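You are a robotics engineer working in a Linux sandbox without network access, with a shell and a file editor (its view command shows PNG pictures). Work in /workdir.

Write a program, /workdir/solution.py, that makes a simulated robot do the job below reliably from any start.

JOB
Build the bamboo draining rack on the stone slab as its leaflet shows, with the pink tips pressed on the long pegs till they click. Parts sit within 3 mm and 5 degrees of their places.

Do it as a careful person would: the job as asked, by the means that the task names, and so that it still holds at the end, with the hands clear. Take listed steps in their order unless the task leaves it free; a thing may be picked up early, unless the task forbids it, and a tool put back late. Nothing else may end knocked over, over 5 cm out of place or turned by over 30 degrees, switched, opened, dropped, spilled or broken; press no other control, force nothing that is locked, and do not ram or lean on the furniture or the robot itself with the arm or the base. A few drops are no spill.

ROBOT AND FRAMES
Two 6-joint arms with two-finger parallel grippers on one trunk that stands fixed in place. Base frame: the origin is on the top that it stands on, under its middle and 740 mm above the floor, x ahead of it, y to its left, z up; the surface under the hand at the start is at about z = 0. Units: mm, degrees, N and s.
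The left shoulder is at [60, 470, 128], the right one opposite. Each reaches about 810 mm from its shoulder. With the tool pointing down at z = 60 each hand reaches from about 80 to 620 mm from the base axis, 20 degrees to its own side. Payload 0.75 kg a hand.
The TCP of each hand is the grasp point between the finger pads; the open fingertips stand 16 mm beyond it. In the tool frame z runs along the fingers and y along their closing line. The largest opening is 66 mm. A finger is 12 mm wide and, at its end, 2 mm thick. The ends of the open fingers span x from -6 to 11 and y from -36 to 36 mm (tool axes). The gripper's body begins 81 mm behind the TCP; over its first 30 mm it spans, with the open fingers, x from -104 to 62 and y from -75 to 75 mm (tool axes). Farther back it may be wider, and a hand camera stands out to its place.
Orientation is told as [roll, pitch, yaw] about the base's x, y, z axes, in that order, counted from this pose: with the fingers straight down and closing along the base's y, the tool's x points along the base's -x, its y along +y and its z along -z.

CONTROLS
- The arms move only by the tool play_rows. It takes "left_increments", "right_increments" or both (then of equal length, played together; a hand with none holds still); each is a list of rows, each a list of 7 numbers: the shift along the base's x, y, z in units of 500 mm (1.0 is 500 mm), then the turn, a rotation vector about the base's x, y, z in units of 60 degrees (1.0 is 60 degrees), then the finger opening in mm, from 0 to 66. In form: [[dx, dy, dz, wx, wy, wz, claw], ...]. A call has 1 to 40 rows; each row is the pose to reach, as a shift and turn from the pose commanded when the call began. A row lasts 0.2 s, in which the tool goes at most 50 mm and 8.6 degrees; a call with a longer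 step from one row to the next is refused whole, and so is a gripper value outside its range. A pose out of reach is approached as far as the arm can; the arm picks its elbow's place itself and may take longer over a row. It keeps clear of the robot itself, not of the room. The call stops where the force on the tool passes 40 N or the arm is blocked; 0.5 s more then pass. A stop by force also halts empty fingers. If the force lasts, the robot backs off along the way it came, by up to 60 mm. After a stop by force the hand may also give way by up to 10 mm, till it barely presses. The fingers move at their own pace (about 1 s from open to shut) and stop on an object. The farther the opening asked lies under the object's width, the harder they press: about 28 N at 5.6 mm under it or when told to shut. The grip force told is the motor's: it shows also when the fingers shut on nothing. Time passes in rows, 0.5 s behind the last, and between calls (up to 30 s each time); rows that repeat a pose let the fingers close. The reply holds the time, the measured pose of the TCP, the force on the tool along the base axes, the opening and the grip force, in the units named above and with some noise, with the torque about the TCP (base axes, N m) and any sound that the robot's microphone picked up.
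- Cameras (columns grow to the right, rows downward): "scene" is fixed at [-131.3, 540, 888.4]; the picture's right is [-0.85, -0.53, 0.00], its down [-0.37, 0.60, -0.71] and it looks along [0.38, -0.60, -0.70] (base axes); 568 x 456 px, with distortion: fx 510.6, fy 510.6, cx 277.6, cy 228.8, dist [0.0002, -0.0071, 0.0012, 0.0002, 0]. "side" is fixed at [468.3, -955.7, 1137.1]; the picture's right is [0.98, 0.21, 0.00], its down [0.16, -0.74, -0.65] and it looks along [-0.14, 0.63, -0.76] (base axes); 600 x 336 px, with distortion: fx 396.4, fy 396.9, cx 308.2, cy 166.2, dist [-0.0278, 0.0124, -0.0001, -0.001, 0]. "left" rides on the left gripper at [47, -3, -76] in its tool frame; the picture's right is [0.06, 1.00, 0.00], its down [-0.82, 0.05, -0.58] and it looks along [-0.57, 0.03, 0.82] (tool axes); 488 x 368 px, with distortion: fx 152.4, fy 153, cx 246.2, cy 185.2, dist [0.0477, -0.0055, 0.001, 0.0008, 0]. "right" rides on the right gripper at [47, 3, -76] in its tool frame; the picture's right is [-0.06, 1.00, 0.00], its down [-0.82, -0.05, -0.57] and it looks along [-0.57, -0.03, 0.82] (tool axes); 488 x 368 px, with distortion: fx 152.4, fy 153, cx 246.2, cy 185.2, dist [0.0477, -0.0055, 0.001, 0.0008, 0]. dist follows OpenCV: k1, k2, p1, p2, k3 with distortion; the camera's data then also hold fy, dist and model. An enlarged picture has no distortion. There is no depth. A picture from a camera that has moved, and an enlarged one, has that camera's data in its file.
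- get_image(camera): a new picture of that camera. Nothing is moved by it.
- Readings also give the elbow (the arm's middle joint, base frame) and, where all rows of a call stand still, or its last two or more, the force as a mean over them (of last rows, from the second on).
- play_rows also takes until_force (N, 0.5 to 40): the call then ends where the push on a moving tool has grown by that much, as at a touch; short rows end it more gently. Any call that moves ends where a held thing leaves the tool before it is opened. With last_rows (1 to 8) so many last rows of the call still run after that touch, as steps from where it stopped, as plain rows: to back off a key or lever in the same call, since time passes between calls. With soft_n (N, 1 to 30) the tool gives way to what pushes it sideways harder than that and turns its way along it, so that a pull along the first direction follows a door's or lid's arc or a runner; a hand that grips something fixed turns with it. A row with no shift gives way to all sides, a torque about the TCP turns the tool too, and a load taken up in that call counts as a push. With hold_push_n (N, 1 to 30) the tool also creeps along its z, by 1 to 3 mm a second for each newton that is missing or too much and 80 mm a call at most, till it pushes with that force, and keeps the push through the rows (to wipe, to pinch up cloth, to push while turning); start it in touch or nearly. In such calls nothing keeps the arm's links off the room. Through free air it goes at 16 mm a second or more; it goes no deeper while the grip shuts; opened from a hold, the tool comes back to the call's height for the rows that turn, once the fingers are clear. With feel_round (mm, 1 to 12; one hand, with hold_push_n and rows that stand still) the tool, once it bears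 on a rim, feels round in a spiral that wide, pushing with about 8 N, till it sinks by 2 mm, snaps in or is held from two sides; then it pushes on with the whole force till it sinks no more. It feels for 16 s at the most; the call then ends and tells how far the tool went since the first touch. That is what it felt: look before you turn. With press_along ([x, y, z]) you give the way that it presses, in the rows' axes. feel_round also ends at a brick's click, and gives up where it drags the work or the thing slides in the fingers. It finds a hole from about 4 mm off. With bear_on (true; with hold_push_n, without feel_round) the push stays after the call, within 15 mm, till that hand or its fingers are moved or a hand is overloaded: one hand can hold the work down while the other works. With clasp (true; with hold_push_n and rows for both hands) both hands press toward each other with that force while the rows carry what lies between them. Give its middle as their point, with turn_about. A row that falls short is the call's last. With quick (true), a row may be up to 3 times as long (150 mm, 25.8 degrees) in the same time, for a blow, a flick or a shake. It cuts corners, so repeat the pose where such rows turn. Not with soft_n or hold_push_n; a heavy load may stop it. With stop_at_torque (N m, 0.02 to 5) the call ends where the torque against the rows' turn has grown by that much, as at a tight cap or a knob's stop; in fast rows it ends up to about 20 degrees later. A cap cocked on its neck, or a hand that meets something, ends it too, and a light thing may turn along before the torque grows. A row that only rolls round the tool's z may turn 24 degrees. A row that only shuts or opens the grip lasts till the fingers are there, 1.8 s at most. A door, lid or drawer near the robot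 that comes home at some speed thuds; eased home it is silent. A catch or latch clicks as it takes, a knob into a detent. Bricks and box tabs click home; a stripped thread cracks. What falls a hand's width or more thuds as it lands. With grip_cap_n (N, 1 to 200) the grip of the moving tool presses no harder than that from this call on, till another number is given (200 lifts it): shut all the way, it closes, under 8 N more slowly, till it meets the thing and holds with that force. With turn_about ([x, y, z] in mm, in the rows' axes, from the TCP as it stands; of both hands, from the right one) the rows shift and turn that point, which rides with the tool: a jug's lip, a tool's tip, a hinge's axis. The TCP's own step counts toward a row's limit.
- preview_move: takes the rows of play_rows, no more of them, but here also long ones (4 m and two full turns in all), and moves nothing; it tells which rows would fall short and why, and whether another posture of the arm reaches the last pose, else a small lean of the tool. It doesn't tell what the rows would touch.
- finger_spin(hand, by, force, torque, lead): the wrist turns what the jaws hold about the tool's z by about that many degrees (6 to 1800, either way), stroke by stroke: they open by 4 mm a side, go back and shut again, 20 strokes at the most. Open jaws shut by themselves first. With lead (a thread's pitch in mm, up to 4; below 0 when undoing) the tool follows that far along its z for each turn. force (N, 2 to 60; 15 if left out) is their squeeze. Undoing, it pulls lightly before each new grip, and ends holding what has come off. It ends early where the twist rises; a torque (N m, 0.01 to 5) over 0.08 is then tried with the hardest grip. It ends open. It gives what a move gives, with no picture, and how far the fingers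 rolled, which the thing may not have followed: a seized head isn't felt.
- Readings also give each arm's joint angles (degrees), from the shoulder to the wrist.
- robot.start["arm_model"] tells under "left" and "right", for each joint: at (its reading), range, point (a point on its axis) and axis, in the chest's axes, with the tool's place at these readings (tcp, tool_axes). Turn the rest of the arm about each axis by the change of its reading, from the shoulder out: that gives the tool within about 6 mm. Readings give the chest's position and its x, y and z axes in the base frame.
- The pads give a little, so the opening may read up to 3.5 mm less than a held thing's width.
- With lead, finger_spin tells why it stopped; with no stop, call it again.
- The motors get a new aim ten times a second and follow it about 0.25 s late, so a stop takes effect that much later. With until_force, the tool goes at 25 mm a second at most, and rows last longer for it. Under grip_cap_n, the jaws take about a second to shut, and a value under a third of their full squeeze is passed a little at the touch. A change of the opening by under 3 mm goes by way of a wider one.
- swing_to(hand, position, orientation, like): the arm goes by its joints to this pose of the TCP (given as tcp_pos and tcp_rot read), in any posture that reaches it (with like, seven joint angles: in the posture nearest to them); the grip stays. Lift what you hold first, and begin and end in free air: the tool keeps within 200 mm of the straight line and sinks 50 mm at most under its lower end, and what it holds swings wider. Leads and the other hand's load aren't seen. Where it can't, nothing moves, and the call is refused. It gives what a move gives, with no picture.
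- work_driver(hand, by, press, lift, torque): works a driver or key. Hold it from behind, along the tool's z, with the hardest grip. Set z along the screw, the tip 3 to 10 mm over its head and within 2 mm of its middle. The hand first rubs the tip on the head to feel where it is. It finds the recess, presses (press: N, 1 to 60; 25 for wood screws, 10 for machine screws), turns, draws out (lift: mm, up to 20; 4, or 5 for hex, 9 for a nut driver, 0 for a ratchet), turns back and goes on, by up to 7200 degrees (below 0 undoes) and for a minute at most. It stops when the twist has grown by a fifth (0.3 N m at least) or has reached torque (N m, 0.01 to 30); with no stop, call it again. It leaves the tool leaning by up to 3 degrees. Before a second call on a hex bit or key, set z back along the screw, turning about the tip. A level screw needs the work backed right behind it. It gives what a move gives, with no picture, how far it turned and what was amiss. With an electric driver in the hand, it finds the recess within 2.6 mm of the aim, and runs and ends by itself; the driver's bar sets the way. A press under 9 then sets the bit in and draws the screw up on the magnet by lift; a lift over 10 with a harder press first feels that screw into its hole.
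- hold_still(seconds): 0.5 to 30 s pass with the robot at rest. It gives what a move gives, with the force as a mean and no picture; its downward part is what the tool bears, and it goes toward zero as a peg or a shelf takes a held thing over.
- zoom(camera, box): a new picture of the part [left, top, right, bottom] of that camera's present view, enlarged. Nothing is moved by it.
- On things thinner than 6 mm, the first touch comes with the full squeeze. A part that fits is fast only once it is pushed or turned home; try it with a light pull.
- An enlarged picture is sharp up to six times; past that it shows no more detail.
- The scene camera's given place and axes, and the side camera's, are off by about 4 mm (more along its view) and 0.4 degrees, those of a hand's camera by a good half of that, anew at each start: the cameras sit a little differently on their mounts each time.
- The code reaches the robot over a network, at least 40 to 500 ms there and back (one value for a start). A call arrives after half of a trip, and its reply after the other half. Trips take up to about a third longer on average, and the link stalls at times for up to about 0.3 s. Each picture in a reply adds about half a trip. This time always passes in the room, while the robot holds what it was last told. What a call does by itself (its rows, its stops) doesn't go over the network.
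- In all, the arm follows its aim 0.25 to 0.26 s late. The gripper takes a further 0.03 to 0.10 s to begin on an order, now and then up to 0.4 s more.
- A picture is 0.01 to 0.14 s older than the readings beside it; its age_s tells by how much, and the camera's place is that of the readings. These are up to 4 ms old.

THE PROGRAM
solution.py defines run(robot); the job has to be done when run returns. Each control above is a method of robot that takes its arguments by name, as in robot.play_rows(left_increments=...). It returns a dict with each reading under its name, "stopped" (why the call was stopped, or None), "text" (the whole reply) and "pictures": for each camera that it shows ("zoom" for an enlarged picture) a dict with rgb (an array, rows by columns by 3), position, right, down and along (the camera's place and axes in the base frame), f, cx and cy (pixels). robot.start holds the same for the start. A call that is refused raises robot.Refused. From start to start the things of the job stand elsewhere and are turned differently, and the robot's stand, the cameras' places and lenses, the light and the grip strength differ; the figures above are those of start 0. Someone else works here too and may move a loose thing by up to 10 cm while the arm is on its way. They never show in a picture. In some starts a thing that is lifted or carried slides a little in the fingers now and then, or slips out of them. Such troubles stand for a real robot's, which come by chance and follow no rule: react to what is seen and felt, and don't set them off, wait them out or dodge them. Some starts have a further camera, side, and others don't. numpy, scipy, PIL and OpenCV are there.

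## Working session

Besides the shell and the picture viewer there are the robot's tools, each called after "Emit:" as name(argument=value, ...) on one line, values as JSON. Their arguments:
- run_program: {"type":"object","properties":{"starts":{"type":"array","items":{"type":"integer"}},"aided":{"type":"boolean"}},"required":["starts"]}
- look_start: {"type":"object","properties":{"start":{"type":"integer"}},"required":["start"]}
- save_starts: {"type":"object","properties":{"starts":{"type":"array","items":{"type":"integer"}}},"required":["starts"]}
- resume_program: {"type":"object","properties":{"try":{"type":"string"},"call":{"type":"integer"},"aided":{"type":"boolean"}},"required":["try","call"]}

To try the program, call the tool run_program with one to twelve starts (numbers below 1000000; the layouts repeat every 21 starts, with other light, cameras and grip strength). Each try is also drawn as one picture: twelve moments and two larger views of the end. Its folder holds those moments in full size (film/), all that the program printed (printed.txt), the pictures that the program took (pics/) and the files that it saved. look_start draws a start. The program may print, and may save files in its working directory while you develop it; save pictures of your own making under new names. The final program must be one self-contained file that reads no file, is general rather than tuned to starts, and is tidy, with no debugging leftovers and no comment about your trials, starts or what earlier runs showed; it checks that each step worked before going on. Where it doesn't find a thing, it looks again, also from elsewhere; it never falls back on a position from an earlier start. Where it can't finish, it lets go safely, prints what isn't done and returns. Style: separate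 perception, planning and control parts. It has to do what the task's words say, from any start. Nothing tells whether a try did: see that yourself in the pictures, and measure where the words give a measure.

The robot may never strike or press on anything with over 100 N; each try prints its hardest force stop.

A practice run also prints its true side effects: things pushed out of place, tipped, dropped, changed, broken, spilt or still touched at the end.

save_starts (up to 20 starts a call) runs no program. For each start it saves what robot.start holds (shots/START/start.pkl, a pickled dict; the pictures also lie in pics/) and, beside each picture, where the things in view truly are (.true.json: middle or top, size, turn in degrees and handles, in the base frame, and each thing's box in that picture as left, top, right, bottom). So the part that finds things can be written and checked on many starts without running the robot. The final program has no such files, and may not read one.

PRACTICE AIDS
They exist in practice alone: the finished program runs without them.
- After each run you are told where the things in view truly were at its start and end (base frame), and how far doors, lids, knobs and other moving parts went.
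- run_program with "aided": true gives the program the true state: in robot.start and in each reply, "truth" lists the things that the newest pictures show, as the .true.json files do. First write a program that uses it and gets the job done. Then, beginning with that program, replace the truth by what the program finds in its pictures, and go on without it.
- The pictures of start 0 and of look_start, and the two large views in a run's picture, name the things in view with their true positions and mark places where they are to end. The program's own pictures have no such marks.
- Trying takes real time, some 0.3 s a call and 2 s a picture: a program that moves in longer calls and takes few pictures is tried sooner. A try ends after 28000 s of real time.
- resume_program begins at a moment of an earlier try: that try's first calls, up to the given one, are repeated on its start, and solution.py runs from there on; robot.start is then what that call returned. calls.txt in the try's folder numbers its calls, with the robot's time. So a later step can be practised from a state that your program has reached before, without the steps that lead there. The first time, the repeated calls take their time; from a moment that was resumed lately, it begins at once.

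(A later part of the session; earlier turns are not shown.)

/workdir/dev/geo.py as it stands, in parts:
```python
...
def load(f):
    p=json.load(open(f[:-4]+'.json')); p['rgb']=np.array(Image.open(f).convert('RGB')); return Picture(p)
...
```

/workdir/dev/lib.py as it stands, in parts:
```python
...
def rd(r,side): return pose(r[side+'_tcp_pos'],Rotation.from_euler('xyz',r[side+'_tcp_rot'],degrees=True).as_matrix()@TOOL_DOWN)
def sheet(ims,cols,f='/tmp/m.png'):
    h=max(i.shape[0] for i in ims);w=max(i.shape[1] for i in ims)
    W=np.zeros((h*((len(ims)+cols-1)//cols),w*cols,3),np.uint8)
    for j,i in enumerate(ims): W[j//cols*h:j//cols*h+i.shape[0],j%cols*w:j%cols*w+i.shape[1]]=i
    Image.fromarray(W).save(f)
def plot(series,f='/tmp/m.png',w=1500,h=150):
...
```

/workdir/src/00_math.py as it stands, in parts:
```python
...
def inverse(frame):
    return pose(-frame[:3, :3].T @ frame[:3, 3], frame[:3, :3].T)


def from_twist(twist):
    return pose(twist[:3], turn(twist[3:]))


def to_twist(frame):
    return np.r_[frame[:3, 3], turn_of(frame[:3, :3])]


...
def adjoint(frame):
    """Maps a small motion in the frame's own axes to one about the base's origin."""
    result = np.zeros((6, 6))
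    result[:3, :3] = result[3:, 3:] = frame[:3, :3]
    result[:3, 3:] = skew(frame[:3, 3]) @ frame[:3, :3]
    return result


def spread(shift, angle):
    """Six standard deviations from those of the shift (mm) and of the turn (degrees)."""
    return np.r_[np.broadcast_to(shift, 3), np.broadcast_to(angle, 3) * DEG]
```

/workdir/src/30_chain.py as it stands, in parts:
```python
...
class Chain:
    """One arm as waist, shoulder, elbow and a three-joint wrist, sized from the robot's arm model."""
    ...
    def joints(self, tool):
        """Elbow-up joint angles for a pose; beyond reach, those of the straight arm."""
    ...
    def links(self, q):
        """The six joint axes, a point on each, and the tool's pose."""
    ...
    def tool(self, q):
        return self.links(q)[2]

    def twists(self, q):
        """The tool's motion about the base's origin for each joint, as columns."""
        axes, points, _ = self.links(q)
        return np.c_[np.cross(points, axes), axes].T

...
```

```bash
cd /workdir; cat src/30_chain.py src/40_belief.py; cat dev/lib.py dev/base.py dev/errs.py dev/e4.py
```

```text
# ======================================================================== kinematics

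class Chain:
    """One arm as waist, shoulder, elbow and a three-joint wrist, sized from the robot's arm model."""

    END = turn((0, -np.pi / 2, 0)) @ TOOL_DOWN

    def __init__(self, model, chest):
        joints = [i for i, (low, high) in enumerate(model["range"]) if high > low]
        points = np.array(model["point"], float)[joints] + chest
        tool = pose(np.array(model["tcp"]) + chest, Rotation.from_matrix(np.array(model["tool_axes"]).T).as_matrix())
        self.shoulder = points[1]
        self.upper, self.fore = np.linalg.norm(points[2] - points[1]), np.linalg.norm(points[4] - points[2])
        self.hand = np.linalg.norm(tool[:3, 3] - points[4])
        here = self.joints(tool)
        signs = np.sign(np.sum(self.twists(here)[3:].T * np.array(model["axis"])[joints], 1))
        travel = (np.array(model["range"])[joints] - np.array(model["at"])[joints, None]) * DEG
        self.limits = np.sort(here[:, None] + signs[:, None] * travel, 1)

    def stretch(self, tool):
        """Distance of the wrist from the shoulder, as a share of the straight arm."""
        return np.linalg.norm(tool[:3, 3] - self.hand * tool[:3, 2] - self.shoulder) / (self.upper + self.fore)

    def joints(self, tool):
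        """Elbow-up joint angles for a pose; beyond reach, those of the straight arm."""
        wrist = tool[:3, 3] - self.hand * tool[:3, 2] - self.shoulder
        waist, span = np.arctan2(wrist[1], wrist[0]), np.linalg.norm(wrist)
        bend = np.arccos(np.clip((span ** 2 - self.upper ** 2 - self.fore ** 2) / (2 * self.upper * self.fore), -1, 1))
        dip = -np.arcsin(wrist[2] / span) - np.arctan2(self.fore * np.sin(bend), self.upper + self.fore * np.cos(bend))
        m = (turn(UP * waist) @ turn((0, dip + bend, 0))).T @ tool[:3, :3] @ self.END.T
        return np.array([waist, dip, bend, np.arctan2(m[1, 0], -m[2, 0]), np.arccos(np.clip(m[0, 0], -1, 1)),
                         np.arctan2(m[0, 1], m[0, 2])])

    def links(self, q):
        """The six joint axes, a point on each, and the tool's pose."""
        waist = turn(UP * q[0])
        upper = waist @ turn((0, q[1], 0))
        fore = upper @ turn((0, q[2], 0))
        rolled = fore @ turn((q[3], 0, 0))
        bent = rolled @ turn((0, q[4], 0))
        elbow = self.shoulder + self.upper * upper[:, 0]
        wrist = elbow + self.fore * fore[:, 0]
        axes = np.array([UP, waist[:, 1], waist[:, 1], fore[:, 0], rolled[:, 1], bent[:, 0]])
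        points = np.array([self.shoulder, self.shoulder, elbow, wrist, wrist, wrist])
        return axes, points, pose(wrist + self.hand * bent[:, 0], bent @ turn((q[5], 0, 0)) @ self.END)

    def tool(self, q):
        return self.links(q)[2]

    def twists(self, q):
        """The tool's motion about the base's origin for each joint, as columns."""
        axes, points, _ = self.links(q)
        return np.c_[np.cross(points, axes), axes].T

    def margin(self, q):
        return np.min(np.minimum(q - self.limits[:, 0], self.limits[:, 1] - q))


# ======================================================================== perception: the filter

class Node:
    """Something with an uncertain pose on its parent, or in the base frame if it has none."""

    size = 6

    def __init__(self, value, parent=None):
        self.value, self.parent, self.span = value, parent, None

    def pose(self):
        return self.value if self.parent is None else self.parent.pose() @ self.value

    def shifted(self, value, change):
        return value @ from_twist(change)

    def jacobian(self, count):
        result = np.zeros((6, count)) if self.parent is None else self.parent.jacobian(count)
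        result[:, self.span] = adjoint(self.pose())
        return result


class Thing(Node):
    def __init__(self, kind, value, parent=None):
        super().__init__(value, parent)
        self.kind, self.shape = kind, SHAPES[kind]
        self.built = False


class Belief:
    """All uncertain poses with their joint covariance, corrected by the edges seen in pictures."""

    def __init__(self):
        self.nodes, self.things, self.cov = [], [], np.zeros((0, 0))
        self.random = np.random.default_rng(0)

    def add(self, node, sigma):
        start = len(self.cov)
        node.span = slice(start, start + node.size)
        self.cov = np.pad(self.cov, (0, node.size))
        self.cov[node.span, node.span] = np.diag(np.square(sigma))
        self.nodes.append(node)
        if isinstance(node, Thing):
            self.things.append(node)
        return node

    def remove(self, thing):
        keep = np.r_[:thing.span.start, thing.span.stop:len(self.cov)]
        self.cov = self.cov[np.ix_(keep, keep)]
        self.nodes.remove(thing)
        self.things.remove(thing)
        for node in self.nodes:
            if node.span.start > thing.span.start:
                node.span = slice(node.span.start - thing.size, node.span.stop - thing.size)

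    def loosen(self, node, sigma, about=None):
        """Adds doubt to a pose; sigma is in the node's own axes or in those of the frame `about`."""
        change = np.eye(6) if about is None else adjoint(inverse(node.pose()) @ about)
        self.cov[node.span, node.span] += change @ np.diag(np.square(sigma)) @ change.T

    def put(self, node, parent, value, sigma, about=None):
        """Gives a node a new parent and pose, and forgets what was known of the old one."""
        node.parent, node.value = parent, value
        self.cov[node.span, :] = self.cov[:, node.span] = 0
        self.loosen(node, sigma, about)

    def doubt(self, node, other, frame):
        """Standard deviations of one node's pose against another's, in the axes of a frame."""
        rows = adjoint(inverse(frame)) @ (node.jacobian(len(self.cov)) - other.jacobian(len(self.cov)))
        return np.sqrt(np.abs(np.diag(rows @ self.cov @ rows.T)))

    def snapshot(self):
        return [(node, node.parent, node.value) for node in self.nodes], self.cov.copy()

    def restore(self, snapshot):
        for node, parent, value in snapshot[0]:
            node.parent, node.value = parent, value
        self.cov = snapshot[1].copy()

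    def shift(self, snapshot, change):
        for node, _, value in snapshot[0]:
            node.value = node.shifted(value, change[node.span])

    def measure(self, rows, misses, sigma):
        """A linear measurement: rows times the change of the state should equal the misses."""
        gain = self.cov @ rows.T @ np.linalg.inv(rows @ self.cov @ rows.T + np.diag(np.square(sigma)))
        self.shift(self.snapshot(), gain @ misses)
        self.cov = self.cov - gain @ rows @ self.cov

    def edges(self, picture, camera, wanted):
        placed = [(thing.shape, thing.pose()) for thing in self.things]
        indices = [self.things.index(thing) for thing in wanted]
        edges = Edges(picture, camera.pose(), placed, indices)
        slot = np.zeros(len(placed), int)
        slot[indices] = np.arange(len(indices))
        edges.slot = slot[edges.owner]
        return edges

    def relative(self, camera, wanted, edges):
        """Rows for the things' motions against the camera, and the pixels' motions by those."""
        count = len(self.cov)
        links = np.vstack([thing.jacobian(count) for thing in wanted]) - np.tile(camera.jacobian(count), (len(wanted), 1))
        motion = np.zeros((len(edges), 2, len(wanted), 6))
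        motion[np.arange(len(edges)), :, edges.slot] = edges.motion()
        return links, motion.reshape(len(edges), 2, -1)

    def coarse(self, edges, links, motion):
        """Searches the likely range of the state for the change that lays the edges on the picture's."""
        rows = self.random.permutation(len(edges))[:260]
        moves = motion[rows].reshape(2 * len(rows), -1) @ links
        gain = self.cov @ moves.T
        power, modes = np.linalg.eigh(moves @ gain)
        reach = np.sqrt(np.maximum(power[::-1][:8], 1e-9) / len(rows))
        count = max(1, np.count_nonzero(reach > 1.2))
        modes, reach = modes[:, ::-1][:, :count], reach[:count]
        moves = (modes * reach * np.sqrt(len(rows))).astype(np.float32)
        normal = edges.normal[rows]
        weight = 1 / (0.15 + np.mean((normal @ normal.T) ** 8, 1))
        trials = self.random.normal(size=(int(np.clip(12 * reach[0] * reach[min(1, count - 1)], 200, 1500)), count)) * 1.3
        trials[0] = 0
        widths = np.geomspace(max(reach[0] / 3, 2), 1.2, 6)
        for width in widths:
            pixels = edges.pixels[rows].astype(np.float32) + (trials.astype(np.float32) @ moves.T).reshape(len(trials), -1, 2)
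            score = edges.nearness(rows, pixels, width) @ weight / weight.sum() - 0.004 * np.sum(trials ** 2, 1)
            best = trials[np.argsort(-score)[:20]]
            jitter = self.random.normal(size=(260, count)) * np.minimum(0.7 * width / reach, 0.7)
            trials = np.vstack([best, np.repeat(best, 13, 0) + jitter * self.random.uniform(0.3, 1.3, (260, 1))])
        return gain @ (modes @ (best[0] / (reach * np.sqrt(len(rows)))))

    def fit(self, picture, camera, wanted):
        """Corrects the state by one picture; returns the last edges and which of them were met."""
        prior, change, window = self.snapshot(), np.zeros(len(self.cov)), None
        for stage in range(4):
            edges = self.edges(picture, camera, wanted)
            if len(edges) < 6:
                self.restore(prior)
                return edges, np.zeros(len(edges), bool)
            links, motion = self.relative(camera, wanted, edges)
            rows = np.einsum("ni,nij->nj", edges.normal, motion)
            gain = self.cov @ links.T
            inner = links @ gain
            doubt = np.sqrt(np.abs(np.sum(rows @ inner * rows, 1)))
            if stage == 0 and np.percentile(doubt, 80) > 2.5:
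                change = self.coarse(edges, links, motion)
                self.shift(prior, change)
                continue
            window = 4.0 if window is None else 1.5
            offsets, strengths = edges.search(3 * window)
            base = rows @ (links @ change)
            moved, index = np.zeros(len(edges)), np.arange(len(edges))
            for step in range(4):
                gate = np.hypot(np.minimum(doubt, window * 0.55 ** step), 1.8 * edges.noise)
                merit = strengths / (1 + ((offsets - moved[:, None]) / gate[:, None]) ** 2) ** 2
                pick = merit.argmax(1)
                miss = offsets[index, pick]
                weight = merit[index, pick] / 0.8 * edges.share / (edges.noise ** 2 + 0.1 * gate ** 2)
                information = rows.T @ (rows * weight[:, None])
                solver = np.linalg.inv(np.eye(len(inner)) + information @ inner)
                change = gain @ (solver @ (rows.T @ (weight * (miss + base))))
                moved = rows @ (links @ change) - base
            self.shift(prior, change)
            if window < 2 and np.percentile(np.abs(moved), 90) < 0.8:
                break
        self.cov = self.cov - gain @ solver @ information @ gain.T
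        self.cov = (self.cov + self.cov.T) / 2
        met = np.any((strengths > 0) & (np.abs(offsets - moved[:, None]) < 0.4 + 2.2 * edges.noise[:, None]), 1)
        return edges, met

    @staticmethod
    def support(edges, met, slot):
        """The share of a thing's edges that were met, in the worst direction of the picture."""
        own = edges.slot == slot
        normal = edges.normal[own]
        whole = normal.T @ normal + 2 * np.eye(2)
        part = normal[met[own]].T @ normal[met[own]] + 2 * np.mean(met[own]) * np.eye(2)
        return float(np.min(np.linalg.eigvals(np.linalg.solve(whole, part)).real))

    def observe(self, picture, camera, wanted):
        """Fits a picture, leaving out things that aren't where believed; returns each one's support."""
        prior, result = self.snapshot(), {}
        while wanted:
            edges, met = self.fit(picture, camera, wanted)
            counts = np.bincount(edges.slot, minlength=len(wanted))
            found = {thing: self.support(edges, met, i) for i, thing in enumerate(wanted) if counts[i] >= 8}
            result.update(found)
            amiss = [thing for thing, value in found.items() if value < 0.3]
            if found and not amiss:
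                break
            self.restore(prior)
            wanted = [thing for thing in found if thing not in amiss]
        return result

import os; os.environ['OMP_NUM_THREADS']='1'; os.environ['OPENBLAS_NUM_THREADS']='1'
import sys,json,glob,pickle,time,numpy as np,cv2
from PIL import Image
for _f in sorted(glob.glob('/workdir/src/*.py')): exec(compile(open(_f).read(),_f,'exec'))
np.set_printoptions(precision=2,suppress=True,linewidth=170)
def rd(r,side): return pose(r[side+'_tcp_pos'],Rotation.from_euler('xyz',r[side+'_tcp_rot'],degrees=True).as_matrix()@TOOL_DOWN)
def sheet(ims,cols,f='/tmp/m.png'):
    h=max(i.shape[0] for i in ims);w=max(i.shape[1] for i in ims)
    W=np.zeros((h*((len(ims)+cols-1)//cols),w*cols,3),np.uint8)
    for j,i in enumerate(ims): W[j//cols*h:j//cols*h+i.shape[0],j%cols*w:j%cols*w+i.shape[1]]=i
    Image.fromarray(W).save(f)
def plot(series,f='/tmp/m.png',w=1500,h=150):
    ims=[]
    for name,ys in series:
        ys=[np.asarray(y,float) for y in ys]; lo=min(np.nanmin(y) for y in ys); hi=max(np.nanmax(y) for y in ys)+1e-9
        im=np.full((h,w,3),255,np.uint8); cv2.rectangle(im,(0,0),(w-1,h-1),(0,0,0))
        Y=lambda v:int(h-8-(v-lo)/(hi-lo)*(h-16))
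        if lo<0<hi: cv2.line(im,(0,Y(0)),(w,Y(0)),(200,200,200))
        for y,c in zip(ys,[(0,0,255),(255,0,0),(0,160,0),(200,0,200),(0,170,170),(120,120,0)]):
            pts=[(int(10+i*(w-20)/max(1,len(y)-1)),Y(v)) for i,v in enumerate(y) if np.isfinite(v)]
            for a,b in zip(pts,pts[1:]): cv2.line(im,a,b,c,1,cv2.LINE_AA)
            for a in pts: cv2.circle(im,a,2,c,-1)
        cv2.putText(im,f'{name} [{lo:.2f},{hi:.2f}]',(4,14),0,.5,(0,0,0)); ims.append(im)
    sheet(ims,1,f)
def truth(k):
    th={}
    for f in glob.glob(f'/workdir/shots/{k}/pics/*.true.json'):
        for t in json.load(open(f))['things']: th[(t['name'],tuple(t['centre']))]=t
    return truth_of(th.values())
def truth_of(things):
    out=[];pegs=[]
    for t in things:
        n=t['name'];c=t['centre'];y=t['yaw']*DEG
        kind={'drip slab':'slab','notched rail':'rail','cross bar':'bar','cup plate':'plate','chopstick cup':'cup'}.get(n,n)
        if kind not in SHAPES: continue
        if kind in('bar','plate'): y+=np.pi/2
        out.append([kind,flat(c[0],c[1],t['foot_top_z'][0],y)])
        if 'peg' in kind: pegs.append((c[0],c[1],y))
    if len(pegs)==8:
        m=np.mean(pegs,0); out.append(['holder',flat(m[0],m[1],0,m[2]+np.pi/2)])
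    return out
def overlay(belief,picture,camera,wanted=None,k=1.5,text=''):
    im=cv2.resize(picture.rgb,None,fx=k,fy=k,interpolation=cv2.INTER_CUBIC)
    m=cv2.resize(picture.hidden,None,fx=k,fy=k,interpolation=cv2.INTER_NEAREST)>0
    im[m,2]=np.minimum(im[m,2].astype(int)+60,255)
    e=belief.edges(picture,camera,wanted or belief.things)
    if len(e):
        off,st=e.search(4); met=np.any((st>0)&(np.abs(off)<.4+2.2*e.noise[:,None]),1)
        for px,ok in zip(e.pixels,met): cv2.circle(im,tuple((((px+.5)*k-.5)*16).astype(int)),16,(0,255,0) if ok else (255,0,0),-1,cv2.LINE_AA,4)
    cv2.putText(im,text,(4,im.shape[0]-8),0,.5,(255,255,0))
    return im
import numpy as np, pickle, time, os
from scipy.spatial.transform import Rotation as Rot
R0=np.diag([-1.,1,-1])
def rot_of(rpy): return Rot.from_euler('xyz',rpy,degrees=True).as_matrix()@R0
def rpy_of(R): return Rot.from_matrix(R@R0).as_euler('xyz',degrees=True)
LOG=[]
class A:
    def __init__(s,robot,side):
        s.r=robot;s.side=side;s.last=robot.start;s.grip=66 if robot.start[side+'_grip_width']>60 else 0
    def upd(s,r):
        s.last=r; return r
    @property
    def p(s): return np.array(s.last[s.side+'_tcp_pos'])
    @property
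    def R(s): return rot_of(s.last[s.side+'_tcp_rot'])
    def rows(s,rows,**k):
        t=time.time()
        r=s.r.play_rows(**{s.side+'_increments':[list(map(float,x)) for x in rows]},**k)
        s.upd(r); s.dt=time.time()-t
        LOG.append((s.side,np.array(rows),k,{a:b for a,b in r.items() if a not in('pictures',)}))
        return r
    def rel(s,d,w=(0,0,0),grip=None,step=40,hold=1,**k):
        d=np.array(d,float);w=np.array(w,float)
        n=int(max(1,np.ceil(np.linalg.norm(d)/step),np.ceil(np.linalg.norm(w)/7)))
        if grip is not None: s.grip=grip
        rows=[[*(d*min(i,n)/n/500),*(w*min(i,n)/n/60),s.grip] for i in range(1,n+1+hold)]
        return s.rows(rows,**k)
    def go(s,p,rpy=None,R=None,**k):
        if rpy is not None: R=rot_of(rpy)
        w=np.zeros(3) if R is None else Rot.from_matrix(R@s.R.T).as_rotvec(degrees=True)
        return s.rel(np.array(p)-s.p,w,**k)
    def say(s,t=''):
        l=s.last;h=s.side
        print(t,'t',l['clock'],l[h+'_tcp_pos'],l[h+'_tcp_rot'],'F',l[h+'_wrist_force'],'g',l[h+'_grip_width'],l[h+'_grasp_force'],l['stopped'])
def cam_px(p,X):
    d=np.array(X,float)-p['position']
    z=d@p['along']
    return np.array([p['cx']+p['f']*(d@p['right'])/z,p['cy']+p['f']*(d@p['down'])/z]).T
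def zoom_at(robot,cam,pic,X,k):
    h,w=pic['rgb'].shape[:2]
    u,v=cam_px(pic,X)
    bw,bh=w/k,h/k
    u=np.clip(u,bw/2,w-bw/2);v=np.clip(v,bh/2,h-bh/2)
    return robot.zoom(camera=cam,box=[int(round(x)) for x in (u-bw/2,v-bh/2,u+bw/2,v+bh/2)])
exec(open('/workdir/dev/lib.py').read())
k=int(sys.argv[1])
L=pickle.load(open(f'runs/005_start{k}/log.pkl','rb')); S=L[0][1]
B=Belief()
for kind,T in truth(k):
    if kind=='slab' and k==16: T=flat(273,-185,0,-88*DEG)
    B.add(Thing(kind,T),spread([.3,.3,.01],[.01,.01,.3]) if 'peg' not in kind else spread([.3,.3,.01],[1,1,.01]))
cam=B.add(Node(np.eye(4)),spread(1,1))
ch=Chain(S['arm_model']['right'],np.array(S['chest position']))
X=inverse(rd(S,'right'))@Picture(S['pictures']['right']).told
out=[];ims=[];last=None;corr=np.eye(4);t0=time.time()
for e in L[1:]:
    if e[0]!='pic' or 'grip' in e[1]: continue
    p=Picture(e[3]); dark=(p.smooth.max(2)<(42 if p.focal[0]<200 else 52)).astype(np.uint8)
    p.hidden=cv2.dilate(cv2.morphologyEx(dark,cv2.MORPH_OPEN,np.ones((5,5),np.uint8)),np.ones((7,7),np.uint8))
    if p.focal[0]<200: p.hidden[190:]=1
    if e[2]['clock']!=last:
        B.put(cam,None,p.told@corr,spread(6,2.5) if e[1]=='pose' else spread(1,.4)); out.append(None)
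    last=e[2]['clock']
    sup=B.observe(p,cam,list(B.things)); corr=inverse(p.told)@cam.value
    Tr=p.told@inverse(X); Tt=cam.value@inverse(X)
    sd=np.sqrt(np.diag(B.cov[cam.span,cam.span]))
    out[-1]=(e[1],Tr,Tt,B.cov[cam.span,cam.span].copy(),e[2])
    if e[1]=='pose' and p.focal[0]>200: print(Tr[:3,3],f'{yaw_of(Tr@pose(rotation=TOOL_DOWN))/DEG:.0f}',Tt[:3,3]-Tr[:3,3],turn_of(Tt[:3,:3]@Tr[:3,:3].T)/DEG,'sd',sd[:3].max().round(2),(sd[3:].max()/DEG).round(2),' '.join(f'{t.kind[0]}{v:.1f}' for t,v in sup.items()))
    if len(ims)<36: ims.append(overlay(B,p,cam,k=1.2))
print(time.time()-t0,len(out))
pickle.dump((out,X,S['arm_model'],S['chest position']),open(f'/tmp/errs{k}.pkl','wb'))
sheet([ims[i] for i in (0,1,6,7,16,17)],3)
def run(robot):
    a=A(robot,'right')
    LOG.append(('start',{k:v for k,v in robot.start.items()}))
    a.go([330,-200,277],[0,0,0])
    a.go([330,-200,140],[0,0,0])
    for y in (0,45,90,-45,-90):
        a.go([330,-200,140],[0,0,y])
        for cam in ('scene','side'):
            r=zoom_at(robot,cam,robot.start['pictures'][cam],a.p+[0,0,90],2.2 if cam=='scene' else 5); LOG.append(('pic',cam,{x:y for x,y in a.last.items() if x!='pictures'},r['pictures']['zoom']))
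    pickle.dump(LOG,open('log.pkl','wb'))
```

```bash
cd /workdir; python3 dev/errs.py 0 | tail -30; python3 dev/errs.py 16 | tail -30; python3 dev/errs.py 13 | tail -30
```

```text
[ 302.49 -140.26  202.2 ] -0 [-0.96 -0.41 -0.63] [-0.69 -0.14 -0.92] sd 0.39 0.08 s1.0 r0.9 r1.0
[ 298.08 -139.    201.  ] 45 [-0.77 -2.34 -0.53] [-0.59 -0.25 -0.92] sd 0.41 0.07 s1.0 r1.0 r0.9 b0.9 b1.0
[ 299.31 -140.32  200.04] 90 [ 0.91 -3.83 -0.46] [-0.31 -0.26 -0.83] sd 0.37 0.06 s1.0 r0.9 r0.9 b0.9
[ 300.67 -139.62  123.23] 90 [ 0.97 -3.45 -0.6 ] [-0.52 -0.25 -0.83] sd 0.27 0.07 s1.0 r1.0 r0.9 b1.0
[ 299.88 -141.84  118.12] 45 [-0.89 -2.47 -0.28] [-0.67 -0.3  -0.85] sd 0.36 0.09 s1.0 r1.0 r1.0
[ 299.28 -141.66  118.06] 0 [-1.57 -1.09 -0.54] [-0.61 -0.17 -0.78] sd 0.43 0.08 s1.0 r0.8
[ 299.41 -141.46  118.47] -45 [-0.43  0.47 -0.93] [-0.36 -0.15 -0.72] sd 0.31 0.08 s0.9 r0.8
[ 300.21 -139.91  121.01] -90 [ 1.23  1.25 -0.84] [-0.52  0.02 -0.81] sd 0.26 0.07 s1.0 r0.9 r1.0 b1.0
[300.64 -19.69 119.69] -90 [ 1.27 -0.19 -0.83] [-0.12 -0.09 -0.56] sd 0.35 0.1 s1.0 r1.0 r1.0
[300.92  20.9  118.72] -1 [ 0.02 -1.48  0.24] [-0.55  0.17 -0.75] sd 0.68 0.17 s1.0 r0.9 b0.9 b0.8
[379.84 -58.58 112.01] 1 [-1.25 -0.67 -0.05] [-0.62 -0.06 -0.89] sd 0.32 0.09 s1.0 r1.0 r0.9
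[ 381.22 -217.16  167.94] 0 [-1.67 -0.5   0.08] [-0.63  0.09 -0.89] sd 0.3 0.07 s1.0 r0.9 r0.9
[ 240.36 -220.53  205.77] 0 [-0.86 -0.08 -0.07] [-0.75 -0.07 -0.94] sd 0.32 0.05 s0.3 r0.9 r1.0 b0.6 l0.8 l0.7 s1.0 s1.0 s0.8
[238.33 -62.76 197.98] -0 [-1.19 -0.38 -0.57] [-0.71 -0.35 -0.91] sd 0.26 0.05 s0.4 r0.9 b0.9 b1.0 b0.9 b1.0
[257.13 -58.84  84.33] -0 [-0.01 -1.03 -0.61] [-0.7  -0.28 -0.66] sd 0.74 0.25 s1.0 b0.0
[ 340.61 -161.21   71.13] 0 [-1.58 -0.74 -0.02] [-0.73  0.01 -0.8 ] sd 1.9 0.37 s1.0 r1.0
[ 302.45 -139.85  259.9 ] 0 [-1.3  -0.   -0.55] [-0.67 -0.22 -0.93] sd 0.31 0.05 s1.0 r1.0 r0.9 b0.9
[ 299.03 -139.75  147.68] 0 [-1.21 -1.03 -0.5 ] [-0.63 -0.12 -0.85] sd 0.32 0.06 s1.0 r1.0 r1.0
14.761352300643921 74
[ 301.28 -139.55  200.95] 0 [-3.46  1.69  3.34] [ 1.58  0.17 -0.17] sd 0.52 0.1 s0.0 r0.9 r0.8 b1.0 b1.0
[ 298.21 -139.22  197.79] 44 [-2.82  1.29  3.46] [ 1.87  0.08 -0.16] sd 0.5 0.09 s0.0 r1.0 r1.0 b1.0 b1.0
[ 299.68 -139.36  198.07] 90 [0.28 1.85 5.63] [ 2.08  0.87 -0.16] sd 0.87 0.15 s0.0 r0.9 r1.0 b1.0
[ 301.85 -139.35  126.04] 90 [-0.88  2.55  5.23] [ 1.7   0.56 -0.57] sd 0.96 0.19 s0.0 r0.7 r1.0
[ 301.31 -141.79  119.15] 45 [-2.1   1.16  3.35] [ 1.75  0.14 -0.53] sd 0.47 0.12 s0.0 r1.0
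[ 300.16 -140.89  118.12] -0 [-2.51 -0.15  3.05] [ 1.77  0.38 -0.29] sd 1.34 0.33 s0.0 r0.7
[ 298.45 -140.15  117.95] -45 [-4.58  1.65  4.47] [ 1.31  0.53 -0.47] sd 0.96 0.2 s0.0 r0.7
[ 299.53 -139.99  118.16] -90 [-4.17  3.85  4.91] [ 1.18  0.96 -0.6 ] sd 0.91 0.19 s0.0 r1.0
[300.78 -20.8  119.3 ] -90 [-4.29  4.    2.92] [ 1.08  0.87 -0.33] sd 0.42 0.13 s0.0 r1.0 b0.9 b1.0 b1.0
[302.11  21.3  119.36] -1 [-1.84  1.57  4.28] [ 1.01  1.12 -0.02] sd 0.63 0.15 r1.0 b1.0 b0.8 b0.9
[378.05 -57.27 110.51] 0 [-2.38  0.39  3.01] [ 1.58  0.21 -0.21] sd 0.35 0.09 s0.0 r0.9 r1.0 b0.9 b1.0
[ 381.18 -216.22  167.54] 1 [-1.82  1.18  4.34] [ 1.57 -0.12 -0.37] sd 0.44 0.09 s0.0 r1.0 r1.0
[ 240.22 -222.23  206.12] -0 [-3.99  1.79  3.74] [ 1.58  0.21 -0.19] sd 0.45 0.07 s0.0 r1.0
[239.32 -65.89 199.25] -0 [-3.43  2.03  4.91] [ 1.15  0.85 -0.06] sd 0.61 0.1 s0.0 r0.7 b1.0 b0.9 b1.0
[256.29 -54.04  82.85] -0 [-2.79  0.65  3.71] [ 1.32  0.89 -0.47] sd 0.94 0.28 s1.0 b1.0
[ 341.07 -159.85   71.95] 0 [-2.77  1.77  3.11] [ 1.35 -0.35 -0.78] sd 0.83 0.23 s1.0 r1.0
[ 302.3  -142.09  256.14] 0 [-3.79  1.45  3.31] [1.59 0.1  0.16] sd 0.29 0.05 s0.9 r0.9 r0.8 b0.9 b1.0
[ 300.99 -139.1   152.95] 0 [-3.64  0.59  3.11] [ 1.63  0.16 -0.38] sd 0.33 0.07 s1.0 r0.9
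16.771576642990112 74
[ 301.08 -141.    198.93] -0 [ 3.27 -1.32 -3.41] [-0.68  0.21  3.07] sd 0.44 0.08 s1.0 r0.9 r0.7
[ 297.41 -137.89  200.25] 45 [ 2.03 -1.14 -3.41] [-0.76  0.34  3.14] sd 0.44 0.08 s1.0 r1.0 r0.9 b0.8
[ 299.16 -137.86  199.99] 90 [ 0.72 -1.53 -2.92] [-0.93  0.29  3.21] sd 0.47 0.08 s1.0 r1.0 r1.0
[ 302.38 -141.42  123.07] 90 [ 0.53 -0.6  -3.43] [-1.07  0.27  3.39] sd 0.39 0.09 s1.0 r0.8 r0.2
[ 301.34 -141.87  118.47] 45 [ 2.   -0.08 -3.33] [-0.95  0.4   3.34] sd 0.37 0.09 s1.0 r1.0
[ 298.98 -141.33  117.58] 0 [ 3.02 -0.85 -3.42] [-0.63  0.35  3.35] sd 0.54 0.08 s1.0 r1.0
[ 299.63 -139.34  120.09] -45 [ 3.55 -3.32 -2.98] [-0.33  0.12  3.51] sd 0.44 0.1 s0.7 r0.9
[ 300.82 -137.83  120.31] -90 [ 2.69 -3.76 -3.24] [-0.6  -0.18  3.37] sd 0.37 0.09 s1.0 r1.0
[300.35 -20.59 117.02] -90 [ 2.19 -3.65 -2.61] [-0.48 -0.4   3.2 ] sd 0.37 0.11 s1.0 r1.0
[301.17  20.16 119.12] -1 [ 3.18 -1.66 -2.13] [-0.38  0.28  3.06] sd 0.52 0.13 s1.0 r1.0 b1.0 b0.7
[378.09 -56.82 111.51] 0 [ 2.64 -1.19 -3.07] [-0.56  0.36  3.18] sd 0.31 0.09 s1.0 r0.9 r1.0 b0.9
[ 379.63 -218.13  165.41] 0 [ 2.54 -0.59 -3.13] [-0.87  0.55  3.21] sd 0.37 0.08 s1.0 r1.0 r0.9
[ 242.11 -220.3   206.78] 0 [ 5.1  -2.35 -4.  ] [-0.53  0.3   2.96] sd 0.33 0.06 s1.0 r1.0 l0.9 l0.8 l0.9 l1.0 s1.0 s0.9 s0.9 h0.9
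[239.38 -62.55 197.04] -0 [ 4.22 -2.51 -2.26] [-0.44  0.13  3.12] sd 0.32 0.05 s1.0 r0.8 b0.9
[256.51 -57.38  85.1 ] 0 [ 4.41  0.25 -3.37] [-0.78 -0.27  3.53] sd 1.58 0.58 s0.9
[ 339.82 -161.39   70.71] 0 [ 2.88  0.81 -3.15] [-0.94  0.83  3.15] sd 2.66 0.53 s1.0 r1.0
[ 303.67 -138.57  258.87] 0 [ 3.41 -2.61 -3.41] [-0.57  0.2   2.94] sd 0.33 0.05 s1.0 r1.0 r0.9 b1.0 l1.0
[ 299.79 -140.97  146.41] -0 [ 3.46 -1.25 -3.05] [-0.65  0.25  3.3 ] sd 0.3 0.06 s1.0 r0.8
14.924525260925293 74
```

```bash
cd /workdir; cat dev/e3.py; ls runs/005_start13 runs/005_start13/film | head -40; python3 -c "
import pickle
S=pickle.load(open('shots/0/start.pkl','rb'))
print(S.keys()); print(S['arm_model']['right']); print(S['text'] if 'text' in S else '')
print({k:{a:(b if a!='rgb' else b.shape) for a,b in v.items()} for k,v in S['pictures'].items()})
"
```

```text
def shot(robot,a,tag,k=2.0,wide=True):
    if wide:
        r=robot.get_image(camera=a.side); LOG.append(('pic',tag,{x:y for x,y in a.last.items() if x!='pictures'},r['pictures'][a.side]))
    r=robot.zoom(camera=a.side,box=[110,0,378,202]); LOG.append(('pic',tag,{x:y for x,y in a.last.items() if x!='pictures'},r['pictures']['zoom']))
def run(robot):
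    a=A(robot,'right')
    LOG.append(('start',{k:v for k,v in robot.start.items()}))
    a.go([280,-200,277],[0,0,0])
    poses=[([300,-140,200],0),([300,-140,200],45),([300,-140,200],90),([300,-140,120],90),([300,-140,120],45),([300,-140,120],0),([300,-140,120],-45),([300,-140,120],-90),
      ([300,-20,120],-90),([300,20,120],0),([380,-60,120],0),([380,-220,160],0),([240,-220,200],0),([240,-60,200],0),([260,-60,80],0),([340,-160,80],0),([300,-140,260],0),([300,-140,140],0)]
    for p,y in poses:
        a.go(p,[0,0,y],hold=2); a.say(); shot(robot,a,'pose')
    for ax in range(3):
        for sgn,n in((1,8),(-1,14),(1,8)):
            for i in range(n):
                d=np.zeros(3); d[ax]=sgn*1.0
                a.rel(d,hold=1); a.say(f'ax{ax} {sgn}')
                if i%2==1: shot(robot,a,f'ax{ax}',wide=False)
    for sgn,n in((1,6),(-1,10),(1,6)):
        for i in range(n):
            a.rel([0,0,0],[0,0,sgn*0.4],hold=1); a.say(f'yaw {sgn}')
            if i%2==1: shot(robot,a,f'yaw',wide=False)
    for g in (66,30,12,0):
        a.rel([0,0,0],grip=g,hold=3); a.say('grip')
        r=robot.zoom(camera='right',box=[164,110,326,232]); LOG.append(('pic',f'grip{g}',{x:y for x,y in a.last.items() if x!='pictures'},r['pictures']['zoom']))
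    pickle.dump(LOG,open('log.pkl','wb'))
runs/005_start13:
calls.txt
film
film.png
log.pkl
pics
printed.txt
solution.py

runs/005_start13/film:
00_0s.png
01_19s.png
02_38s.png
03_49s.png
04_65s.png
05_81s.png
06_97s.png
07_115s.png
08_138s.png
09_154s.png
10_182s.png
11_211s.png
dict_keys(['stopped', 'text', 'clock', 'left_tcp_pos', 'left_tcp_rot', 'left_wrist_force', 'left_torque', 'left_grip_width', 'left_grasp_force', 'left_joint angles', 'left_elbow', 'right_tcp_pos', 'right_tcp_rot', 'right_wrist_force', 'right_torque', 'right_grip_width', 'right_grasp_force', 'right_joint angles', 'right_elbow', 'chest position', 'chest axes', 'pictures', 'arm_model'])
{'at': [13.48, -18.75, 0.0, 100.06, -0.06, 99.78, 13.43], 'range': [[-175.0, 175.0], [-104.0, 70.0], [0.0, 0.0], [2.0, 178.0], [-175.0, 175.0], [-105.0, 126.0], [-175.0, 175.0]], 'point': [[60.0, -470.0, -48.0], [60.0, -470.0, 0.0], [60.0, -470.0, 0.0], [21.0, -479.3, 303.3], [213.3, -433.2, 333.5], [309.4, -410.2, 348.6], [307.5, -410.8, 243.9]], 'axis': [[0.0, 0.0, 1.0], [-0.2331, 0.9724, 0.0], [0.0, 0.0, 0.0], [-0.2331, 0.9724, 0.0], [0.9613, 0.2305, 0.1511], [-0.233, 0.9725, -0.0011], [-0.0183, -0.0055, -0.9998]], 'slides': [False, False, False, False, False, False, False], 'tcp': [305.8, -411.3, 148.9], 'tool_axes': [[-0.9998, 0.0002, 0.0175], [0.0001, 1.0, -0.0055], [-0.0175, -0.0055, -0.9998]]}
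clock: 0.0
left_tcp_pos: [395.9, 470.4, 269.0]
left_tcp_rot: [0.1, 1.1, -0.2]
left_wrist_force: [-0.3, -1.0, -0.1]
left_torque: [0.0, -0.01, 0.01]
left_grip_width: 65.9
left_grasp_force: 0.1
left_joint angles: [0.0, -3.3, 0.0, 86.0, -0.1, 98.4, -0.2]
left_elbow: [99.6, 470.1, 430.0]
right_tcp_pos: [305.8, -411.3, 277.1]
right_tcp_rot: [-0.3, 1.0, 0.0]
right_wrist_force: [0.6, -0.2, -0.8]
right_torque: [0.02, 0.04, -0.01]
right_grip_width: 66.3
right_grasp_force: 0.0
right_joint angles: [13.5, -18.8, 0.0, 100.1, -0.1, 99.8, 13.4]
right_elbow: [20.0, -480.6, 429.4]
chest position: [0.1, -0.0, 128.0]
chest axes: [[1.0, 0.0, 0.0], [0.0, 1.0, 0.0], [0.0, 0.0, 1.0]]
{'scene': {'position': array([-131.3,  540. ,  888.4]), 'right': array([-0.8474, -0.5309,  0.    ]), 'down': array([-0.3735,  0.5962, -0.7107]), 'along': array([ 0.3773, -0.6022, -0.7035]), 'f': 510.6, 'cx': 277.6, 'cy': 228.8, 'fy': 510.6, 'dist': array([ 0.0002, -0.0071,  0.0012,  0.0002,  0.    ]), 'model': 'radial', 'age_s': 0.079, 'rgb': (456, 568, 3)}, 'right': {'position': array([ 260.4, -408.2,  353.6]), 'right': array([ 0.0621,  0.9981, -0.0077]), 'down': array([ 0.8264, -0.0471,  0.5611]), 'along': array([ 0.5597, -0.0412, -0.8278]), 'f': 152.4, 'cx': 246.2, 'cy': 185.2, 'fy': 153.0, 'dist': array([ 0.0477, -0.0055,  0.001 ,  0.0008,  0.    ]), 'model': 'radial', 'age_s': 0.042, 'rgb': (368, 488, 3)}, 'left': {'position': array([350.7, 467.8, 346.1]), 'right': array([-0.0549,  0.9985,  0.0023]), 'down': array([0.8275, 0.0442, 0.5596]), 'along': array([ 0.5587,  0.0326, -0.8288]), 'f': 152.4, 'cx': 246.2, 'cy': 185.2, 'fy': 153.0, 'dist': array([ 0.0477, -0.0055,  0.001 ,  0.0008,  0.    ]), 'model': 'radial', 'age_s': 0.023, 'rgb': (368, 488, 3)}, 'side': {'position': array([ 468.3, -955.7, 1137.1]), 'right':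 array([0.9774, 0.2115, 0.    ]), 'down': array([ 0.1609, -0.7436, -0.649 ]), 'along': array([-0.1372,  0.6343, -0.7608]), 'f': 396.4, 'cx': 308.2, 'cy': 166.2, 'fy': 396.9, 'dist': array([-0.0278,  0.0124, -0.0001, -0.001 ,  0.    ]), 'model': 'radial', 'age_s': 0.068, 'rgb': (336, 600, 3)}}
```

View /workdir/start0/pics/000_scene.png

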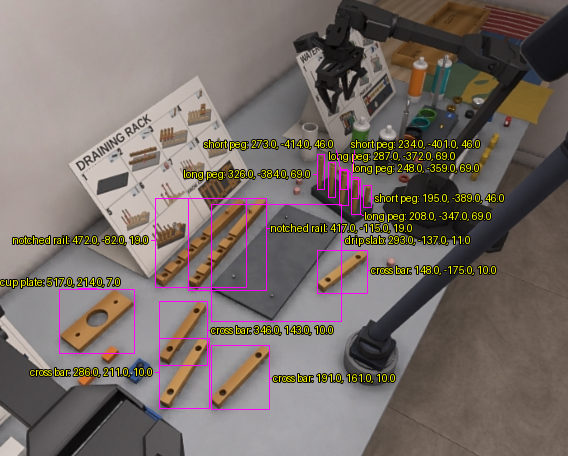

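```bash
cd /workdir; cat > dev/armfit.py <<'E'
exec(open('/workdir/dev/lib.py').read())
from scipy.optimize import least_squares
for k in (0,13,16):
    out,X,am,chest=pickle.load(open(f'/tmp/errs{k}.pkl','rb'))
    ch=Chain(am['right'],np.array(chest))
    Q=np.array([ch.joints(rd(o[4],'right')) for o in out])
    dq=np.diff(np.vstack([Q[:1],Q]),axis=0)
    # play state
    def play(w):
        s=np.zeros(6);S=[]
        for d in dq:
            s=np.clip(s+d/w,-1,1);S.append(s)
        return np.array(S)
    def load(q):
        ax,pt,T=ch.links(q)
        ms=[(0.8,(pt[1]+pt[2])/2),(0.7,(pt[2]+pt[3])/2),(0.9,pt[3]+0.5*(T[:3,3]-pt[3]))]
        first=[0,0,1,2,2,2]
        return np.array([sum(m*9.81e-3*np.cross(p-pt[j],-UP)@ax[j] for m,p in ms[first[j]:]) for j in range(6)])
    G=np.array([load(q) for q in Q])
    for name,use in (('he only',[0,0,0,1,0]),('off+he',[1,0,0,1,0]),('off+sag+he',[1,1,0,1,0]),('off+sag+play+he',[1,1,1,1,0]),('all+base',[1,1,1,1,1])):
        S=play(0.15*DEG)
        def res(x,raw=False):
            x=x.reshape(5,6)*np.array(use)[:,None]
            r=[]
            for o,q,s,g in zip(out,Q,S,G):
                C=from_twist(x[4]*spread(1,1))@ch.tool(q+(x[0]+x[1]*g+x[2]*s)*DEG)@inverse(ch.tool(q))@o[1]@X@from_twist(x[3]*spread(1,1))
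                d=to_twist(inverse(C)@o[2]@X)
                if raw: r.append(np.r_[(o[2][:3,3]-(C@inverse(X))[:3,3]),C[:3,:3]@d[3:]/DEG]); continue
                r.append(np.linalg.solve(np.linalg.cholesky(o[3]+np.diag(spread(.1,.02)**2)),d))
            if raw: return np.array(r)
            return np.r_[np.ravel(r),x[0]/2,x[1]/.5,x[2]/.3,x[3]/spread(2,.25/DEG),x[4]/spread(2,.3/DEG)]
        s=least_squares(res,np.zeros(30),loss='soft_l1'); r=res(s.x,True)
        print(k,name,'cost',round(s.cost),'rms',np.sqrt((r[:18]**2).mean(0)),np.sqrt((r[18:]**2).mean(0)))
        if use[2]: print(s.x.reshape(5,6))
    plot([(n,[r[:,i]]) for i,n in enumerate('x y z rx ry rz'.split())],f'/tmp/a{k}.png',h=110)
sheet([np.array(Image.open(f'/tmp/a{k}.png')) for k in (0,13)],1)
E
python3 dev/armfit.py
```

```text
Still running in the background as job /tmp/bash_jobs.1000/66258db0c380 (pid 1733).
```

```bash
cat /tmp/bash_jobs.1000/66258db0c380/stdout; cat /tmp/bash_jobs.1000/66258db0c380/stderr
```

```text
(no output)
```

```bash
kill -- -$(cat /tmp/bash_jobs.1000/66258db0c380/pid); cd /workdir; cat > dev/armfit.py <<'E'
exec(open('/workdir/dev/lib.py').read())
for k in (0,13,16):
    out,X,am,chest=pickle.load(open(f'/tmp/errs{k}.pkl','rb'))
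    ch=Chain(am['right'],np.array(chest))
    Q=np.array([ch.joints(rd(o[4],'right')) for o in out])
    dq=np.diff(np.vstack([Q[:1],Q]),axis=0)
    def play(w):
        s=np.zeros(6);S=[]
        for d in dq:
            s=np.clip(s+d/w,-1,1);S.append(s)
        return np.array(S)
    def load(q):
        ax,pt,T=ch.links(q)
        ms=[(0.8,(pt[1]+pt[2])/2),(0.7,(pt[2]+pt[3])/2),(0.9,pt[3]+0.5*(T[:3,3]-pt[3]))]
        first=[0,0,1,2,2,2]
        return np.array([sum(m*9.81e-3*np.cross(p-pt[j],-UP)@ax[j] for m,p in ms[first[j]:]) for j in range(6)])
    G=np.array([load(q) for q in Q])
    for name,use,w in (('he only',[0,0,0,1,0],.1),('off+he',[1,0,0,1,0],.1),('off+sag+he',[1,1,0,1,0],.1),('off+sag+play+he',[1,1,1,1,0],.05),('off+sag+play+he',[1,1,1,1,0],.15),('off+sag+play+he',[1,1,1,1,0],.5),('all+base',[1,1,1,1,1],.15)):
        S=play(w*DEG); A=[];b=[];W=[];Cs=[]
        for o,q,s,g in zip(out,Q,S,G):
            C=o[1]@X; Ad=adjoint(inverse(C)); J=Ad@ch.twists(q)*DEG
            A.append(np.hstack([J,J*g,J*s,np.diag(spread(1,1)),Ad*spread(1,1)])*np.repeat(use,6)); b.append(to_twist(inverse(C)@o[2]@X))
            W.append(np.linalg.inv(np.linalg.cholesky(o[3]+np.diag(spread(.1,.02)**2))))
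            Cs.append(np.kron(np.eye(2),o[1][:3,:3])@adjoint(X))
        A,b,W,Cs=map(np.array,(A,b,W,Cs)); pr=np.r_[[2]*6,[.5]*6,[.3]*6,[2]*3,[.25]*3,[2]*3,[.3]*3]
        WA=(W@A).reshape(-1,30);Wb=(W@b[...,None]).ravel(); wt=np.ones(len(Wb))
        for it in range(5):
            H=WA.T@(WA*wt[:,None])+np.diag(1/pr**2); x=np.linalg.solve(H,WA.T@(Wb*wt)); wt=1/np.sqrt(1+(WA@x-Wb)**2/2)
        r=(Cs@(b-A@x)[...,None])[...,0]/spread(1,1)
        print(k,name,w,'cost',round(((WA@x-Wb)**2*wt).sum()),'rms',np.sqrt((r[:18]**2).mean(0)),np.sqrt((r[18:]**2).mean(0)))
        if use[2] and w==.15: print(np.c_[x.reshape(5,6),np.sqrt(np.diag(np.linalg.inv(H))).reshape(5,6)])
        if name=='off+sag+he': plot([(n,[r[:,i]]) for i,n in enumerate('x y z rx ry rz'.split())],f'/tmp/a{k}.png',h=90)
sheet([np.array(Image.open(f'/tmp/a{k}.png')) for k in (0,13)],1)
E
timeout 100 python3 dev/armfit.py
```

```text
0 he only 0.1 cost 551 rms [0.92 1.05 0.36 0.22 0.32 0.1 ] [0.13 0.12 0.11 0.01 0.04 0.01]
0 off+he 0.1 cost 248 rms [0.39 0.48 0.38 0.11 0.13 0.1 ] [0.14 0.11 0.12 0.01 0.05 0.01]
0 off+sag+he 0.1 cost 235 rms [0.39 0.49 0.34 0.11 0.12 0.1 ] [0.14 0.11 0.13 0.01 0.05 0.01]
0 off+sag+play+he 0.05 cost 231 rms [0.4  0.48 0.33 0.11 0.12 0.1 ] [0.14 0.1  0.13 0.01 0.05 0.01]
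0 off+sag+play+he 0.15 cost 231 rms [0.4  0.48 0.33 0.11 0.12 0.1 ] [0.15 0.1  0.13 0.01 0.05 0.01]
[[-0.06  0.38  0.1  -0.34  0.06  0.84  0.02  0.06  0.18  0.02  0.07  0.25]
 [ 0.   -0.02 -0.02 -0.34  0.39 -0.    0.5   0.01  0.05  0.46  0.35  0.5 ]
 [-0.01  0.   -0.    0.   -0.    0.    0.    0.    0.    0.01  0.    0.01]
 [ 0.35 -0.87 -2.58 -0.   -0.15 -0.08  0.23  0.24  0.34  0.02  0.14  0.2 ]
 [ 0.    0.    0.    0.    0.    0.    2.    2.    2.    0.3   0.3   0.3 ]]
0 off+sag+play+he 0.5 cost 232 rms [0.4  0.48 0.32 0.11 0.13 0.1 ] [0.15 0.11 0.13 0.01 0.05 0.01]
0 all+base 0.15 cost 206 rms [0.35 0.49 0.32 0.12 0.12 0.1 ] [0.15 0.1  0.13 0.01 0.05 0.01]
[[-0.11  0.57  0.47 -0.26  0.09  0.93  0.19  0.22  0.21  0.03  0.07  0.25]
 [ 0.   -0.01 -0.08 -0.28  0.44 -0.    0.5   0.01  0.06  0.46  0.36  0.5 ]
 [-0.    0.   -0.   -0.   -0.    0.    0.    0.    0.    0.01  0.    0.01]
 [ 0.23 -0.83 -2.56  0.02 -0.14 -0.08  0.23  0.79  1.11  0.02  0.14  0.2 ]
 [ 0.82  0.55  1.46  0.28 -0.35  0.16  1.55  0.37  1.42  0.1   0.07  0.19]]
13 he only 0.1 cost 956 rms [1.55 1.82 0.45 0.4  0.53 0.17] [0.18 0.13 0.12 0.02 0.06 0.02]
13 off+he 0.1 cost 353 rms [0.58 0.85 0.52 0.16 0.15 0.11] [0.19 0.12 0.14 0.02 0.07 0.01]
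13 off+sag+he 0.1 cost 321 rms [0.56 0.89 0.4  0.16 0.14 0.11] [0.19 0.13 0.14 0.03 0.07 0.01]
13 off+sag+play+he 0.05 cost 316 rms [0.56 0.89 0.38 0.16 0.14 0.11] [0.2  0.13 0.15 0.03 0.07 0.01]
13 off+sag+play+he 0.15 cost 315 rms [0.55 0.88 0.38 0.16 0.14 0.11] [0.2  0.13 0.16 0.03 0.07 0.01]
[[-0.04  0.45  0.39 -0.59  1.1  -3.1   0.02  0.06  0.2   0.02  0.08  0.25]
 [ 0.   -0.04 -0.28 -0.28  0.54 -0.    0.5   0.01  0.06  0.44  0.35  0.5 ]
 [-0.   -0.01  0.    0.01  0.   -0.01  0.    0.    0.    0.01  0.    0.01]
 [ 0.36 -0.58  5.    0.36  0.27  0.09  0.23  0.26  0.37  0.02  0.14  0.2 ]
 [ 0.    0.    0.    0.    0.    0.    2.    2.    2.    0.3   0.3   0.3 ]]
13 off+sag+play+he 0.5 cost 317 rms [0.55 0.88 0.4  0.16 0.14 0.11] [0.2  0.13 0.15 0.03 0.07 0.01]
13 all+base 0.15 cost 213 rms [0.41 0.57 0.4  0.13 0.14 0.11] [0.17 0.11 0.14 0.02 0.06 0.01]
[[ 0.15 -0.61  0.43 -0.89  1.09 -2.77  0.19  0.2   0.22  0.03  0.08  0.25]
 [ 0.    0.02 -0.17 -0.1   0.32 -0.    0.5   0.01  0.06  0.44  0.35  0.5 ]
 [ 0.   -0.    0.    0.01  0.   -0.    0.    0.    0.    0.01  0.    0.01]
 [ 0.65  0.51  2.91  0.28  0.24  0.09  0.23  0.78  1.1   0.02  0.14  0.2 ]
 [ 0.4   0.79 -2.65 -0.02  0.49  0.1   1.55  0.37  1.4   0.1   0.07  0.19]]
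16 he only 0.1 cost 1200 rms [1.92 2.16 0.87 0.85 1.07 0.24] [0.11 0.27 0.16 0.07 0.06 0.04]
16 off+he 0.1 cost 277 rms [0.72 0.61 0.91 0.16 0.25 0.08] [0.12 0.29 0.17 0.07 0.05 0.05]
16 off+sag+he 0.1 cost 221 rms [0.53 0.64 0.91 0.14 0.23 0.08] [0.12 0.28 0.17 0.07 0.05 0.04]
16 off+sag+play+he 0.05 cost 216 rms [0.51 0.64 0.92 0.14 0.23 0.08] [0.12 0.27 0.15 0.07 0.06 0.04]
16 off+sag+play+he 0.15 cost 217 rms [0.52 0.64 0.92 0.14 0.23 0.08] [0.12 0.27 0.16 0.07 0.05 0.04]
[[-0.19 -0.96  0.96  1.45 -1.24 -0.16  0.02  0.07  0.19  0.02  0.08  0.25]
 [ 0.    0.07 -0.06  0.13  0.43  0.    0.5   0.01  0.06  0.47  0.36  0.5 ]
 [ 0.01  0.   -0.   -0.   -0.    0.    0.    0.    0.    0.01  0.01  0.01]
 [-1.72  1.11 -3.32 -0.31 -0.09 -0.03  0.23  0.28  0.4   0.03  0.14  0.2 ]
 [ 0.    0.    0.    0.    0.    0.    2.    2.    2.    0.3   0.3   0.3 ]]
16 off+sag+play+he 0.5 cost 215 rms [0.51 0.64 0.89 0.14 0.23 0.08] [0.12 0.27 0.18 0.07 0.05 0.04]
16 all+base 0.15 cost 191 rms [0.53 0.6  0.94 0.16 0.25 0.08] [0.13 0.29 0.17 0.07 0.06 0.04]
[[-0.23 -0.13  0.34  1.48 -1.28 -0.42  0.19  0.23  0.21  0.03  0.08  0.25]
 [ 0.    0.02 -0.03 -0.01  0.51  0.    0.5   0.01  0.06  0.47  0.37  0.5 ]
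 [ 0.    0.   -0.    0.01 -0.    0.    0.    0.    0.    0.01  0.01  0.01]
 [-1.74  0.84 -2.68 -0.27 -0.09 -0.04  0.24  0.8   1.13  0.03  0.14  0.2 ]
 [-1.11 -0.86  1.55 -0.03 -0.05 -0.23  1.55  0.38  1.44  0.11  0.08  0.19]]
```

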